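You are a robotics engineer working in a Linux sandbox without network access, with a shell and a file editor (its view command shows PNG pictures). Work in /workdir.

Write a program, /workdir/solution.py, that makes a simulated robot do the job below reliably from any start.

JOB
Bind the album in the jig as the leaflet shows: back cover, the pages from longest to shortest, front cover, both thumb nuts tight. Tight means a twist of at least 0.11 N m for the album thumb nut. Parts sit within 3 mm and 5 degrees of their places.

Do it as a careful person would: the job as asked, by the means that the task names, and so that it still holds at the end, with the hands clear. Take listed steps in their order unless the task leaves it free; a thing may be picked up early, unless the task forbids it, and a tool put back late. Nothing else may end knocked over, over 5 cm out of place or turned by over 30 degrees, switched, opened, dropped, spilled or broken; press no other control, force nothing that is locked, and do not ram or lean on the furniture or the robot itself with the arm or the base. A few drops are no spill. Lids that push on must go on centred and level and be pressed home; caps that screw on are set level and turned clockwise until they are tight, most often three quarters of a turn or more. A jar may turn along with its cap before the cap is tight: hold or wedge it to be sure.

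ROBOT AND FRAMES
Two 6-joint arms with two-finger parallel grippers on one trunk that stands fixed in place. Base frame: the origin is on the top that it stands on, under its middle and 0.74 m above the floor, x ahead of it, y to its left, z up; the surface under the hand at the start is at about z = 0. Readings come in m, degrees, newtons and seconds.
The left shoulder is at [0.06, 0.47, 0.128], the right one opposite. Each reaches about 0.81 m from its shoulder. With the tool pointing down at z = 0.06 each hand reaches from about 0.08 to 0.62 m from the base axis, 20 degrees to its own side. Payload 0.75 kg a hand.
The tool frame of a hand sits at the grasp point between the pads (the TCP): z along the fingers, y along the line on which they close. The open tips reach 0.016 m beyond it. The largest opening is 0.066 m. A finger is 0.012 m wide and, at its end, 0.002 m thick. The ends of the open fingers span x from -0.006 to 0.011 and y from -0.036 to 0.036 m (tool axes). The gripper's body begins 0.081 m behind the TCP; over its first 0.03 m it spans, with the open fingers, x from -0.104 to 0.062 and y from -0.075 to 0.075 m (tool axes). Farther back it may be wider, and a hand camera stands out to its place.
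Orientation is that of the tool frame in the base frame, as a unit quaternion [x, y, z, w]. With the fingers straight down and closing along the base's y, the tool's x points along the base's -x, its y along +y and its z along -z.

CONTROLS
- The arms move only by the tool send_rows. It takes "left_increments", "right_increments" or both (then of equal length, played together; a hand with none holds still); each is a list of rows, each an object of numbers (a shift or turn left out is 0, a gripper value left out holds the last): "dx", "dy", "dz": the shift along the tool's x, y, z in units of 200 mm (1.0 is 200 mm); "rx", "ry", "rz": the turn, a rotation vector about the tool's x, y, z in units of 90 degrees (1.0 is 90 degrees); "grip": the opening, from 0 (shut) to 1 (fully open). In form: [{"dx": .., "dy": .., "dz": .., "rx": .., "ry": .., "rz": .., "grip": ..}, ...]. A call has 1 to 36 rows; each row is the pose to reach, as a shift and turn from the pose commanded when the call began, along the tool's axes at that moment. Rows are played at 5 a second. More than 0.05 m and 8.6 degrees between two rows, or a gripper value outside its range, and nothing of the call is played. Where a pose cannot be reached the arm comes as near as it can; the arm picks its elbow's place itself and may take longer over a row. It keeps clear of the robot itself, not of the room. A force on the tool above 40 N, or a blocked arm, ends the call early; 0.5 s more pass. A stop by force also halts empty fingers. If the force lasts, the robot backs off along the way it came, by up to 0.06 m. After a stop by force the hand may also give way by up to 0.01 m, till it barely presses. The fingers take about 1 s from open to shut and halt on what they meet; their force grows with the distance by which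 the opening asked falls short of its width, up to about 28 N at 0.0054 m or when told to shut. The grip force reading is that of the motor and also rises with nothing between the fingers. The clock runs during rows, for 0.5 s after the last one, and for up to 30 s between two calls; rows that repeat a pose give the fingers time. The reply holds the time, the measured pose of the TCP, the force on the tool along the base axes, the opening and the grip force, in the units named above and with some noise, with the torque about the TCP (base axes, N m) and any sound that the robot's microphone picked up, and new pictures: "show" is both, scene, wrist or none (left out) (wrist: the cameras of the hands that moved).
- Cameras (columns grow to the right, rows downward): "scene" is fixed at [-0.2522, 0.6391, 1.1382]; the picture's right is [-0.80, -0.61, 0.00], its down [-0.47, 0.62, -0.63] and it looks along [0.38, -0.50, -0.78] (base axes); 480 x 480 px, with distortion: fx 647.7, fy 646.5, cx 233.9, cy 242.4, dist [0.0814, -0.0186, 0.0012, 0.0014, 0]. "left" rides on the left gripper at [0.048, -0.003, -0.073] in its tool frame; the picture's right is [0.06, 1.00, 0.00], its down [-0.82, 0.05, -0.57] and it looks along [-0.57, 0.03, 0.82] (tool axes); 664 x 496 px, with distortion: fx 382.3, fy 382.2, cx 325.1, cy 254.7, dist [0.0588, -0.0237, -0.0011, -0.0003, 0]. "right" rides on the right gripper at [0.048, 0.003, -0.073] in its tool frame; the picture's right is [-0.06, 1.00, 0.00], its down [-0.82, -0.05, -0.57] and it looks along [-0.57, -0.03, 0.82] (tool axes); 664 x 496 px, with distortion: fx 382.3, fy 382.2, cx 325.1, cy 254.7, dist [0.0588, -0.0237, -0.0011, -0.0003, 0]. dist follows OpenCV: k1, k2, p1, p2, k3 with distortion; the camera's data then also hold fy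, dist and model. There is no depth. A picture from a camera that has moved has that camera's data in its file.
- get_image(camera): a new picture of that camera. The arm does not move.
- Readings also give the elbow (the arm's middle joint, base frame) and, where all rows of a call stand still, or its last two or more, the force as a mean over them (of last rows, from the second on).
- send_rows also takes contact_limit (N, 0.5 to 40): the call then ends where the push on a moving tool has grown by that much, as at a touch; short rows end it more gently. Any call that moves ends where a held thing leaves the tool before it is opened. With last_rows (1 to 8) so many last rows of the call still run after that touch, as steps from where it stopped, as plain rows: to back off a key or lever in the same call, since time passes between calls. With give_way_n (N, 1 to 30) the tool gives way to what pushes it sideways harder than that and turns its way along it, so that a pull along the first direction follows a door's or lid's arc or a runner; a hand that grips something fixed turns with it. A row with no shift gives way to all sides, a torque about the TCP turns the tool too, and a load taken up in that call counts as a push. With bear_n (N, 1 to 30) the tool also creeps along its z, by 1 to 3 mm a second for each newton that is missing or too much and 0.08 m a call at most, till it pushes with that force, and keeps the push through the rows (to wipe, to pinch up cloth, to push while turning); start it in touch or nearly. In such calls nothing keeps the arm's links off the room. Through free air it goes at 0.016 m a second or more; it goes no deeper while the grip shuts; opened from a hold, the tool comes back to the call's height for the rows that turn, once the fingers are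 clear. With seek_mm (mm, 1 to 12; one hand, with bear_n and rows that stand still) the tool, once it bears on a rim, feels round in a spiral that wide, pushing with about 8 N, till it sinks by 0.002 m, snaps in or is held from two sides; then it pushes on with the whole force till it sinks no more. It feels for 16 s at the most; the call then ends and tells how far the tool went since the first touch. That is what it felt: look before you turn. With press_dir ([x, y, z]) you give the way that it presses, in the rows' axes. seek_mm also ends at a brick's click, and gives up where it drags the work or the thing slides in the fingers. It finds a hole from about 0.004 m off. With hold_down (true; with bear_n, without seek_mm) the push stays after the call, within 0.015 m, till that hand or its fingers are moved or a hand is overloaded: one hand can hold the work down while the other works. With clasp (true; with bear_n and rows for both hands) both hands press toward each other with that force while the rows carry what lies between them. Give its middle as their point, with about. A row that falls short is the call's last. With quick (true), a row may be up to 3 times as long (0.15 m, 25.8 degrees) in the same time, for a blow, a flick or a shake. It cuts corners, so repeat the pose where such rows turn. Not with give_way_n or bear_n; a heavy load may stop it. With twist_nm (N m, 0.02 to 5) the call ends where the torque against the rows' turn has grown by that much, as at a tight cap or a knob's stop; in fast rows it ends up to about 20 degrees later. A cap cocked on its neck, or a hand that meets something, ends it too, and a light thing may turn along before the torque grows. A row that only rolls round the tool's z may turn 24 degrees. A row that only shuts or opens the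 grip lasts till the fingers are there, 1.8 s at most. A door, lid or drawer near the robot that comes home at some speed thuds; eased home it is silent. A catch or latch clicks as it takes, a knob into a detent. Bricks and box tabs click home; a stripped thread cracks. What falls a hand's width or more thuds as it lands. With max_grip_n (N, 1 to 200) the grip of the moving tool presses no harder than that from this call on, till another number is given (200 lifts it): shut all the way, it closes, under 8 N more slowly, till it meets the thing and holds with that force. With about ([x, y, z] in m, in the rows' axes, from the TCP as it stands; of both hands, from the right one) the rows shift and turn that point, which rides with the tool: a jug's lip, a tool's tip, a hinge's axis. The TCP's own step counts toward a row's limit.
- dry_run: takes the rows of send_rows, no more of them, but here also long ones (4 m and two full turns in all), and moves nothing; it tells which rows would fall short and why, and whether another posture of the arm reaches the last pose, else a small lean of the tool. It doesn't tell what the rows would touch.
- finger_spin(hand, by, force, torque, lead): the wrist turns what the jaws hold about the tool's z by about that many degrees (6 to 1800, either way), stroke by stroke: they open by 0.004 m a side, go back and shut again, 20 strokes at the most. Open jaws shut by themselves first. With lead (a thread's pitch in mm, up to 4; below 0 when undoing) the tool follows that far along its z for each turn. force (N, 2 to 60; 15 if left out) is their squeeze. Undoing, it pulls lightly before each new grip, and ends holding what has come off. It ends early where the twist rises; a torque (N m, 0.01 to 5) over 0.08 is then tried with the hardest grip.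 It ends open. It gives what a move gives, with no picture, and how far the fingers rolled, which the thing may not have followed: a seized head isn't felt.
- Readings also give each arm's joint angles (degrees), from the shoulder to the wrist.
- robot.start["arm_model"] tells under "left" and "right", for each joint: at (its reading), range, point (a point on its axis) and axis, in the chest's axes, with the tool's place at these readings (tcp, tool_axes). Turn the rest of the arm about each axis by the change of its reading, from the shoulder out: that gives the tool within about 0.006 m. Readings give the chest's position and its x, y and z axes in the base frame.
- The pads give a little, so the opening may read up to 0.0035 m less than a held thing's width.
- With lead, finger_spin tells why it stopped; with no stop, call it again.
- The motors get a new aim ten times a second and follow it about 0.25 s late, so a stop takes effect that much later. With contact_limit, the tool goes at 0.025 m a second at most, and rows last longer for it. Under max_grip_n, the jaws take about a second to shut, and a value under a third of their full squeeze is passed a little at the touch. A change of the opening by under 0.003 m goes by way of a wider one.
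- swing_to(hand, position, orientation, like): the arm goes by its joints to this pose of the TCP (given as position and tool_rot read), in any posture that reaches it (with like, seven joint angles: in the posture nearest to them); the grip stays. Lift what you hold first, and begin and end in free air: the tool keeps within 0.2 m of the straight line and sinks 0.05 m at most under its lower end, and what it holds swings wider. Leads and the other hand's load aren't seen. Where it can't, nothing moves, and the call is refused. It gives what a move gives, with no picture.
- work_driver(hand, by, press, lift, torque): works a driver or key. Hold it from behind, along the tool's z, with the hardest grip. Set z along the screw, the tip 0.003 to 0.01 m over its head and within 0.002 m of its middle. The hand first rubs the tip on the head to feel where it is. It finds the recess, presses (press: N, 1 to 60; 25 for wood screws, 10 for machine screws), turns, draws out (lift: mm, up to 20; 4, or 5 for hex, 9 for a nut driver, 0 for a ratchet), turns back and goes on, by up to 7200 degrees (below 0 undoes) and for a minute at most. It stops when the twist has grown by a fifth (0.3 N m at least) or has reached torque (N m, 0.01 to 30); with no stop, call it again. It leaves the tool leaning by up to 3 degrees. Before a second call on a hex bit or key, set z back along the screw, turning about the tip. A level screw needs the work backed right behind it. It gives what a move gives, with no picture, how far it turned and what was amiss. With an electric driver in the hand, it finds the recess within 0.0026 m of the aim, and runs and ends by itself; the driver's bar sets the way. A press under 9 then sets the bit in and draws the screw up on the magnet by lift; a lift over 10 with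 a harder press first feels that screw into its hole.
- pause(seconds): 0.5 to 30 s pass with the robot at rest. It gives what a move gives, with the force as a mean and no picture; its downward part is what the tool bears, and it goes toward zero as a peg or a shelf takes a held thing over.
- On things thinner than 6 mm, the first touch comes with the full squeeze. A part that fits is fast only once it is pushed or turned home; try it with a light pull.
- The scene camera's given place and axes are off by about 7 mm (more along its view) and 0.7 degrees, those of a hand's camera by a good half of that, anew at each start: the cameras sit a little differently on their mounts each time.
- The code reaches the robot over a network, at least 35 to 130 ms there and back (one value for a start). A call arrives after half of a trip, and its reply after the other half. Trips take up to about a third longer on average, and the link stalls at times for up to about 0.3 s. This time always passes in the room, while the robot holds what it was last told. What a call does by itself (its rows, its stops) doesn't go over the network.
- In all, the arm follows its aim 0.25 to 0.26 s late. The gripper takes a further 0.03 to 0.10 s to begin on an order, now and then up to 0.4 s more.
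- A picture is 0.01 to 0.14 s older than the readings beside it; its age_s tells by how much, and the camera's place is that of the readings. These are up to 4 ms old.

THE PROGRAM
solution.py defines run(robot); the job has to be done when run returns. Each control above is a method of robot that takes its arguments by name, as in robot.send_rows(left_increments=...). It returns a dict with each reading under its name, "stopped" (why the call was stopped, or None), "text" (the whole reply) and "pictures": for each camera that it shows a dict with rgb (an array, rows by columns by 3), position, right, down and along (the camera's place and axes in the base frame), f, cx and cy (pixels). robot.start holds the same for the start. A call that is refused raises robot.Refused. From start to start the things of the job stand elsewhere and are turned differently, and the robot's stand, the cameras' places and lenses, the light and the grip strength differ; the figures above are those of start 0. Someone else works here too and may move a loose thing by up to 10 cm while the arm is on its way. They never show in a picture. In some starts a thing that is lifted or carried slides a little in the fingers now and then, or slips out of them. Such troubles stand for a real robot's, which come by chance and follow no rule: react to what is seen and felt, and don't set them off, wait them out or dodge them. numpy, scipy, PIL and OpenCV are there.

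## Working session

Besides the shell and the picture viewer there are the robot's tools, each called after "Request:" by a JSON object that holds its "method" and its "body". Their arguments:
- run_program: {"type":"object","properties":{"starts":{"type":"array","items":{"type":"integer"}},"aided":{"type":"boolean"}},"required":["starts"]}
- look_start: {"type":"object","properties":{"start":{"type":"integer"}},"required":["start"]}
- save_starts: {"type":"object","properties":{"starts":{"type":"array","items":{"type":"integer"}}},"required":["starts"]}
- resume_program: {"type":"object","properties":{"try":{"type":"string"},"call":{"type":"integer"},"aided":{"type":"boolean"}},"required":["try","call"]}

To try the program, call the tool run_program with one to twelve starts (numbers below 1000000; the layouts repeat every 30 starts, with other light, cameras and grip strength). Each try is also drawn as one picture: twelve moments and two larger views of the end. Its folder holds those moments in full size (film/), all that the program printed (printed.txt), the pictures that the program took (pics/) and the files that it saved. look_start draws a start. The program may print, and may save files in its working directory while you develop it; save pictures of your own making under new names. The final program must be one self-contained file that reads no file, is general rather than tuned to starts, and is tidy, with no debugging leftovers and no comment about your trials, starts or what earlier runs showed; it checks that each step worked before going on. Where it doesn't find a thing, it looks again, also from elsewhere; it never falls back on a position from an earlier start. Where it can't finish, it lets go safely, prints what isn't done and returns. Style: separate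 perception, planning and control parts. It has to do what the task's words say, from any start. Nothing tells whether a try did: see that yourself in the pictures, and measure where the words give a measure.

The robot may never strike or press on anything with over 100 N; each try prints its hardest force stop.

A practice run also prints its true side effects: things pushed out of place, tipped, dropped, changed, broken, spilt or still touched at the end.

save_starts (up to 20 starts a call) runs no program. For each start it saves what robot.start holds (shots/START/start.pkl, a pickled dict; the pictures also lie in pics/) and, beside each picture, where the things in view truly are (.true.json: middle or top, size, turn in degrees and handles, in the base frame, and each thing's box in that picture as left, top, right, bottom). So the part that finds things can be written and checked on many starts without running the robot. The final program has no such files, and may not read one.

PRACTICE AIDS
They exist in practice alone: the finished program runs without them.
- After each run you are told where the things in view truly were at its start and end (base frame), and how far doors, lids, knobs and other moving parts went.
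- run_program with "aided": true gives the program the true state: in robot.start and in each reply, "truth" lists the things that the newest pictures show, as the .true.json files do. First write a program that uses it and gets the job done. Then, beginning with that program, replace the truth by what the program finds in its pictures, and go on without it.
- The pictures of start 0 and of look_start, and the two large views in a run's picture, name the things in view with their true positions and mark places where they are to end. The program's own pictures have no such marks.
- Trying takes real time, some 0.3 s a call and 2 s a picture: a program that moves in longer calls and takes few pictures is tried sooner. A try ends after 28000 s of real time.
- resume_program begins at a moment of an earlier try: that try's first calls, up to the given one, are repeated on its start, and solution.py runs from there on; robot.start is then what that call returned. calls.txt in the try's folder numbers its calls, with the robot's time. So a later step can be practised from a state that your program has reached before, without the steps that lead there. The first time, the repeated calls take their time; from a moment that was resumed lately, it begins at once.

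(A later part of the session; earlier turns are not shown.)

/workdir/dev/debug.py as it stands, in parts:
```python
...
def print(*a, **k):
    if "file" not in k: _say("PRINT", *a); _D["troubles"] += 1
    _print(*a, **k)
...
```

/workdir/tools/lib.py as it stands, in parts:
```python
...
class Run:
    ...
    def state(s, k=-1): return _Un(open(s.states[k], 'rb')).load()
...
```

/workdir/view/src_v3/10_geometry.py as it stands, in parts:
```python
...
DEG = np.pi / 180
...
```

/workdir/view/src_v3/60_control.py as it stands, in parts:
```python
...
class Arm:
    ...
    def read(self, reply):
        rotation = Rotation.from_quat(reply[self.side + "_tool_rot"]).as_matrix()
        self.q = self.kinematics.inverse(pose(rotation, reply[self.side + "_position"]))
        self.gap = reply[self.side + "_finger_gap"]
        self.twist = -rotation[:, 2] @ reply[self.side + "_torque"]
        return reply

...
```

View /workdir/view/m.png

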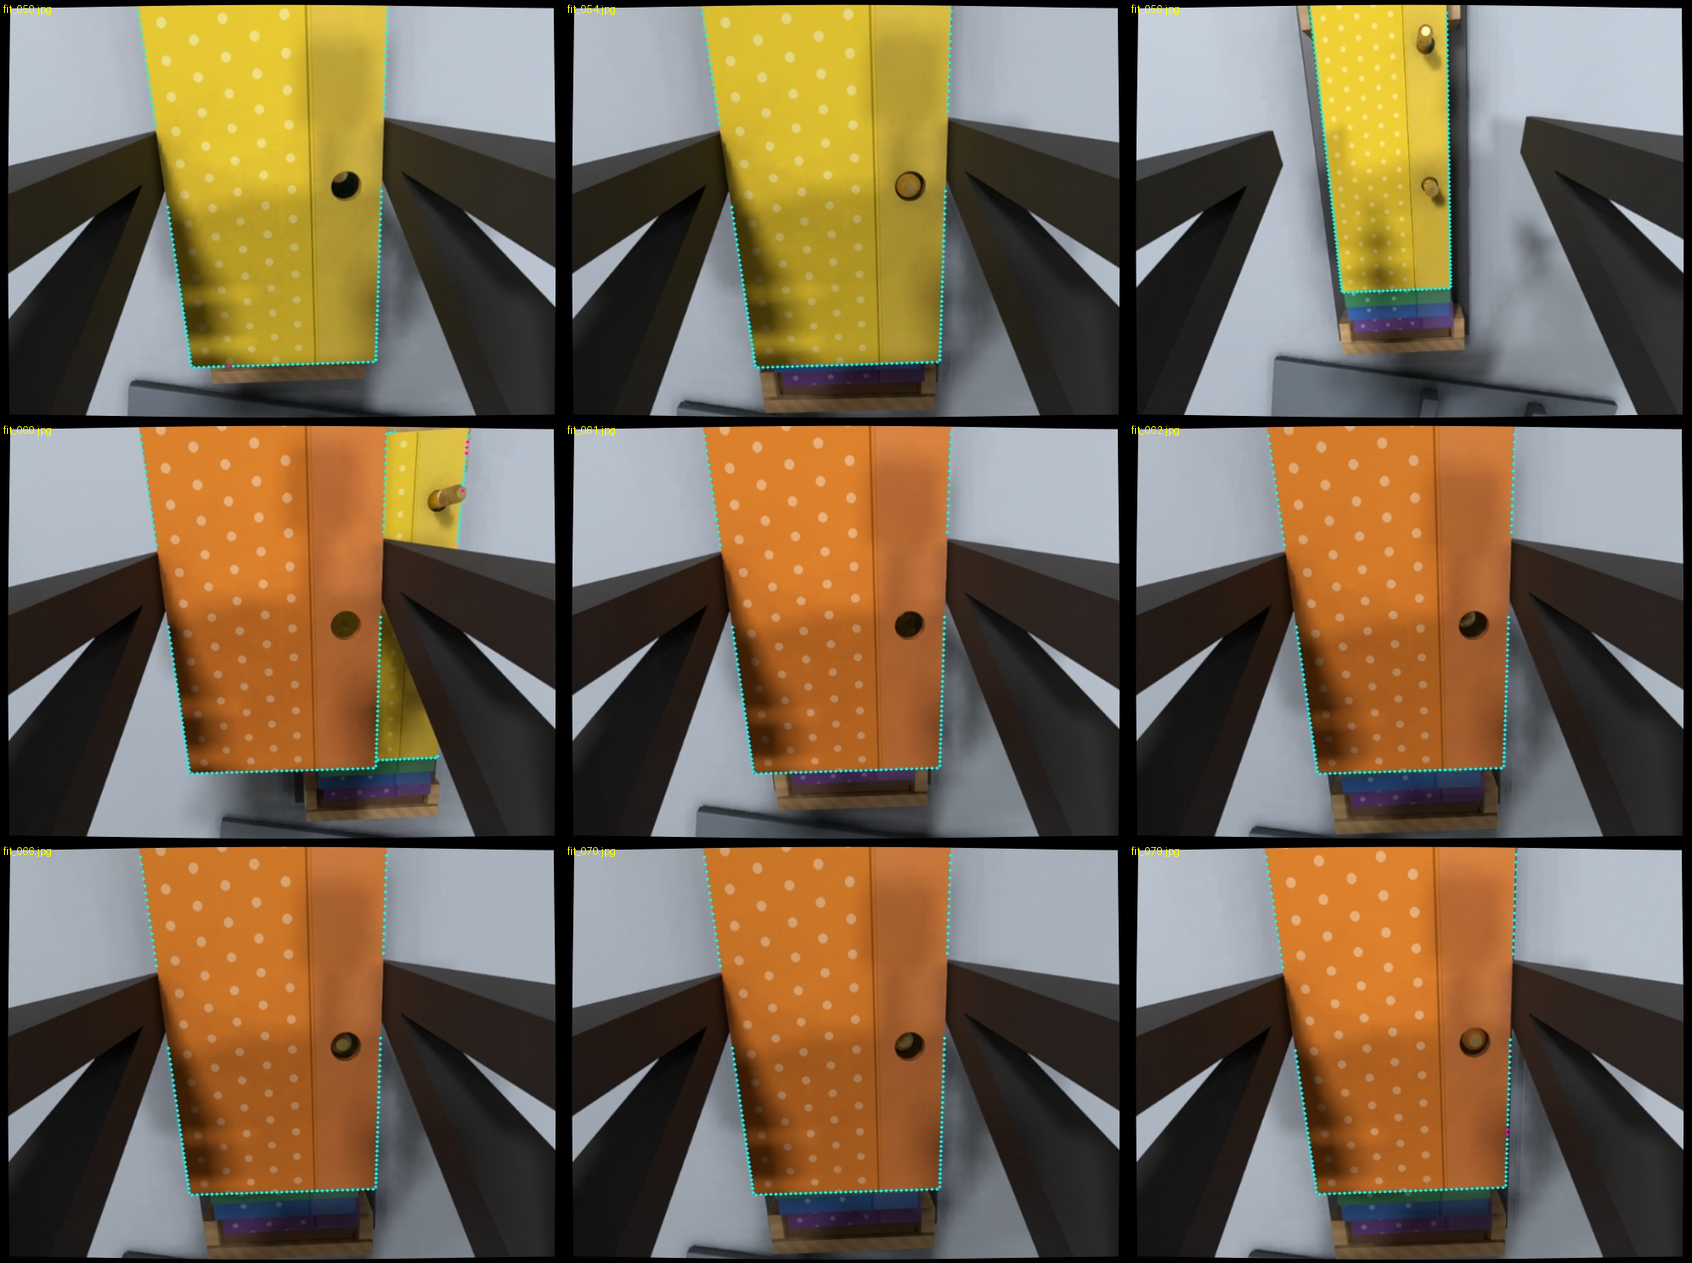

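```bash
cd /workdir && cat > /tmp/t.py <<'EOF'
exec(open('tools/lib.py').read())
r=Run('032_start78'); b=r.state(-1); k=b.models['right'].kinematics
print(k.sense,k.crook/DEG)
for side,t,aim0,q0,goal,aim,q in r.D['moves']:
    if 403<t<419 or 481<t<498 or 507<t<519:
        print('%.1f'%t,'q',q[1:3]/DEG,'want',(goal-q0)[[0,1,2,4]]/DEG,'daim',(aim-aim0)[[0,1,2,4]]/DEG,'dq',(q-q0)[[0,1,2,4]]/DEG,'aim-q',(aim-q)[[0,1,2,4]]/DEG)
EOF
python3 /tmp/t.py
```

```text
[1. 1. 1. 1. 1. 1.] 11.222434598734663
403.7 q [48.32 41.04] want [  2.78  14.94 -26.38  10.78] daim [  2.79  14.68 -26.48  11.22] dq [  3.09  14.71 -26.39  11.07] aim-q [-0.04  0.35 -0.41 -0.17]
407.0 q [45.76 45.91] want [-5.91 -2.19  4.69 -1.69] daim [-6.18 -4.01  5.37 -1.69] dq [-6.09 -2.6   4.94 -1.81] aim-q [-0.13 -1.09  0.09 -0.07]
408.0 q [45.68 46.7 ] want [ 0.18  0.44  0.23 -0.37] daim [ 0.   -0.    1.09 -0.97] dq [-0.05 -0.07  0.79 -0.85] aim-q [-0.08 -1.02  0.39 -0.18]
409.2 q [45.59 48.38] want [ 0.23  0.58  0.14 -0.27] daim [ 0.48  0.    1.07 -1.06] dq [ 0.1  -0.1   1.67 -1.59] aim-q [ 0.3  -0.92 -0.21  0.36]
410.2 q [45.6  49.09] want [ 0.13  0.82 -0.48  0.14] daim [ 0.   -0.    1.17 -1.18] dq [ 0.03  0.02  0.72 -0.85] aim-q [ 0.27 -0.94  0.24  0.03]
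411.2 q [45.43 49.42] want [ 0.1   0.8  -1.19  0.99] daim [0.   0.   0.04 0.  ] dq [ 0.01 -0.17  0.33 -0.34] aim-q [ 0.26 -0.77 -0.05  0.37]
412.2 q [45.44 49.6 ] want [ 0.09  0.97 -1.52  1.33] daim [0.   0.   0.27 0.  ] dq [0.08 0.01 0.18 0.08] aim-q [ 0.17 -0.78  0.03  0.29]
413.2 q [45.48 49.79] want [ 0.01  0.96 -1.71  1.26] daim [ 0.    0.   -0.   -0.18] dq [0.03 0.04 0.18 0.47] aim-q [ 0.14 -0.81 -0.15 -0.36]
415.6 q [45.5  49.77] want [ 0.04  0.97 -0.98 -0.23] daim [ 0.    0.    0.64 -1.09] dq [ 0.03  0.01  0.05 -1.21] aim-q [ 0.15 -0.84  0.5  -0.3 ]
416.6 q [45.49 50.07] want [ 0.01  0.96 -1.03  0.97] daim [ 0.   -0.    0.23 -0.09] dq [ 0.02 -0.02  0.3  -0.41] aim-q [ 0.13 -0.82  0.44  0.02]
417.7 q [45.35 50.41] want [-0.01  1.   -1.19  1.21] daim [ 0.  -0.   0.3 -0. ] dq [ 0.02 -0.14  0.34  0.28] aim-q [ 0.1  -0.69  0.41 -0.26]
418.7 q [45.36 50.39] want [-0.04  1.16 -1.43  0.82] daim [ 0.   -0.    0.46 -0.63] dq [-0.05  0.01 -0.02 -0.01] aim-q [ 0.15 -0.7   0.89 -0.88]
481.4 q [48.38 41.02] want [ 30.86  22.74 -40.71 -14.03] daim [ 30.87  24.03 -40.53 -14.36] dq [ 30.97  22.89 -41.25 -13.51] aim-q [ 0.21  0.12  0.07 -0.33]
484.6 q [47.46 42.6 ] want [-5.62 -1.16  2.61 -0.58] daim [-5.95 -2.81  3.03 -0.31] dq [-5.7  -0.94  1.64  0.27] aim-q [-0.04 -1.77  1.5  -0.93]
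485.6 q [47.13 44.02] want [ 0.08 -0.2   1.49 -1.38] daim [ 0.   -0.1   1.01 -0.93] dq [ 0.02 -0.33  1.42 -1.21] aim-q [-0.06 -1.54  1.09 -0.66]
486.6 q [47.11 45.11] want [ 0.06  0.18  0.87 -1.01] daim [ 0.   -0.    1.14 -1.15] dq [ 0.01 -0.01  1.09 -1.21] aim-q [-0.07 -1.52  1.14 -0.59]
487.6 q [47.09 45.65] want [ 0.05  0.23  0.23 -0.27] daim [ 0.   -0.    0.6  -0.59] dq [ 0.01 -0.02  0.54 -0.51] aim-q [-0.08 -1.5   1.2  -0.67]
488.7 q [47.02 46.8 ] want [ 0.04  0.32  0.28 -0.41] daim [ 0.   -0.    0.82 -0.84] dq [-0.02 -0.07  1.15 -1.17] aim-q [-0.06 -1.42  0.87 -0.35]
491.0 q [46.95 48.04] want [ 0.12  0.47 -0.2   0.02] daim [ 0.   -0.    0.85 -0.84] dq [ 0.01 -0.01  1.   -0.88] aim-q [-0.06 -1.36  0.49 -0.04]
492.1 q [46.77 48.39] want [ 0.11  0.55 -0.8   0.44] daim [ 0.    0.   -0.   -0.23] dq [-0.02 -0.18  0.35 -0.3 ] aim-q [-0.04 -1.18  0.14  0.03]
493.2 q [46.61 48.75] want [ 0.13  0.73 -1.17  0.76] daim [ 0.   -0.    0.   -0.19] dq [ 0.01 -0.16  0.35 -0.54] aim-q [-0.05 -1.02 -0.22  0.37]
494.2 q [46.47 49.69] want [ 0.12  0.97 -1.13  0.83] daim [ 0.    0.    0.85 -0.69] dq [ 0.01 -0.14  0.95 -0.91] aim-q [-0.06 -0.88 -0.31  0.6 ]
495.4 q [46.49 50.48] want [ 0.11  1.23 -1.53  1.09] daim [ 0.   -0.    0.76 -0.76] dq [ 0.02  0.02  0.78 -0.55] aim-q [-0.08 -0.89 -0.34  0.39]
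496.4 q [46.44 50.27] want [ 0.1   1.29 -2.02  1.27] daim [ 0.    0.   -0.   -0.21] dq [-0.04 -0.04 -0.2   0.49] aim-q [-0.04 -0.85 -0.13 -0.31]
497.4 q [46.46 50.23] want [ 0.13  1.31 -1.9   0.89] daim [ 0.    0.    0.23 -0.43] dq [-0.02  0.02 -0.05 -0.81] aim-q [-0.02 -0.87  0.14  0.08]
507.1 q [48.08 42.  ] want [-5.86 -0.65  1.22  0.46] daim [-6.08  0.   -0.    1.17] dq [-6.25  0.2  -0.38  1.44] aim-q [ 0.01  0.64 -0.94  0.28]
508.5 q [48.03 43.99] want [ 0.39 -0.79  2.83 -2.25] daim [ 0.58 -0.    2.19 -1.34] dq [ 0.19 -0.05  1.99 -1.7 ] aim-q [ 0.4   0.69 -0.74  0.64]
509.5 q [47.94 44.77] want [ 0.2  -0.62  1.96 -1.77] daim [ 0.09  0.    1.16 -1.19] dq [ 0.07 -0.08  0.78 -0.94] aim-q [ 0.42  0.77 -0.36  0.4 ]
511.9 q [48.46 44.62] want [ 0.17 -0.7   2.15 -1.83] daim [ 0.03  0.    0.9  -0.91] dq [ 0.14  0.34 -0.09 -0.2 ] aim-q [ 0.32  0.26  0.7  -0.31]
513.3 q [47.41 46.8 ] want [ 0.03 -1.03  2.24 -1.63] daim [ 0.   -2.59  1.74 -1.31] dq [ 0.01 -1.05  2.19 -1.72] aim-q [ 0.31 -1.28  0.25  0.1 ]
514.3 q [47.42 47.32] want [ 0.02  0.09  0.5  -0.42] daim [ 0.   -0.    0.7  -0.69] dq [ 0.01  0.01  0.51 -0.54] aim-q [ 0.3  -1.29  0.44 -0.06]
515.3 q [47.36 48.09] want [ 0.01  0.17  0.42 -0.4 ] daim [ 0.   -0.    0.68 -0.68] dq [ 0.03 -0.05  0.77 -0.8 ] aim-q [ 0.27 -1.24  0.34  0.06]
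516.3 q [47.23 49.04] want [-0.02  0.34  0.16 -0.22] daim [ 0.    0.    0.7  -0.68] dq [ 0.02 -0.13  0.95 -0.86] aim-q [ 0.25 -1.11  0.1   0.24]
517.3 q [47.3 49. ] want [-0.04  0.53 -0.55  0.34] daim [ 0.   -0.    0.47 -0.5 ] dq [ 0.03  0.07 -0.05 -0.11] aim-q [ 0.22 -1.17  0.62 -0.15]
518.3 q [47.28 49.22] want [-0.07  0.56 -0.17  0.03] daim [ 0.   -0.    0.64 -0.7 ] dq [-0.02 -0.02  0.23 -0.42] aim-q [ 0.24 -1.15  1.03 -0.42]
```

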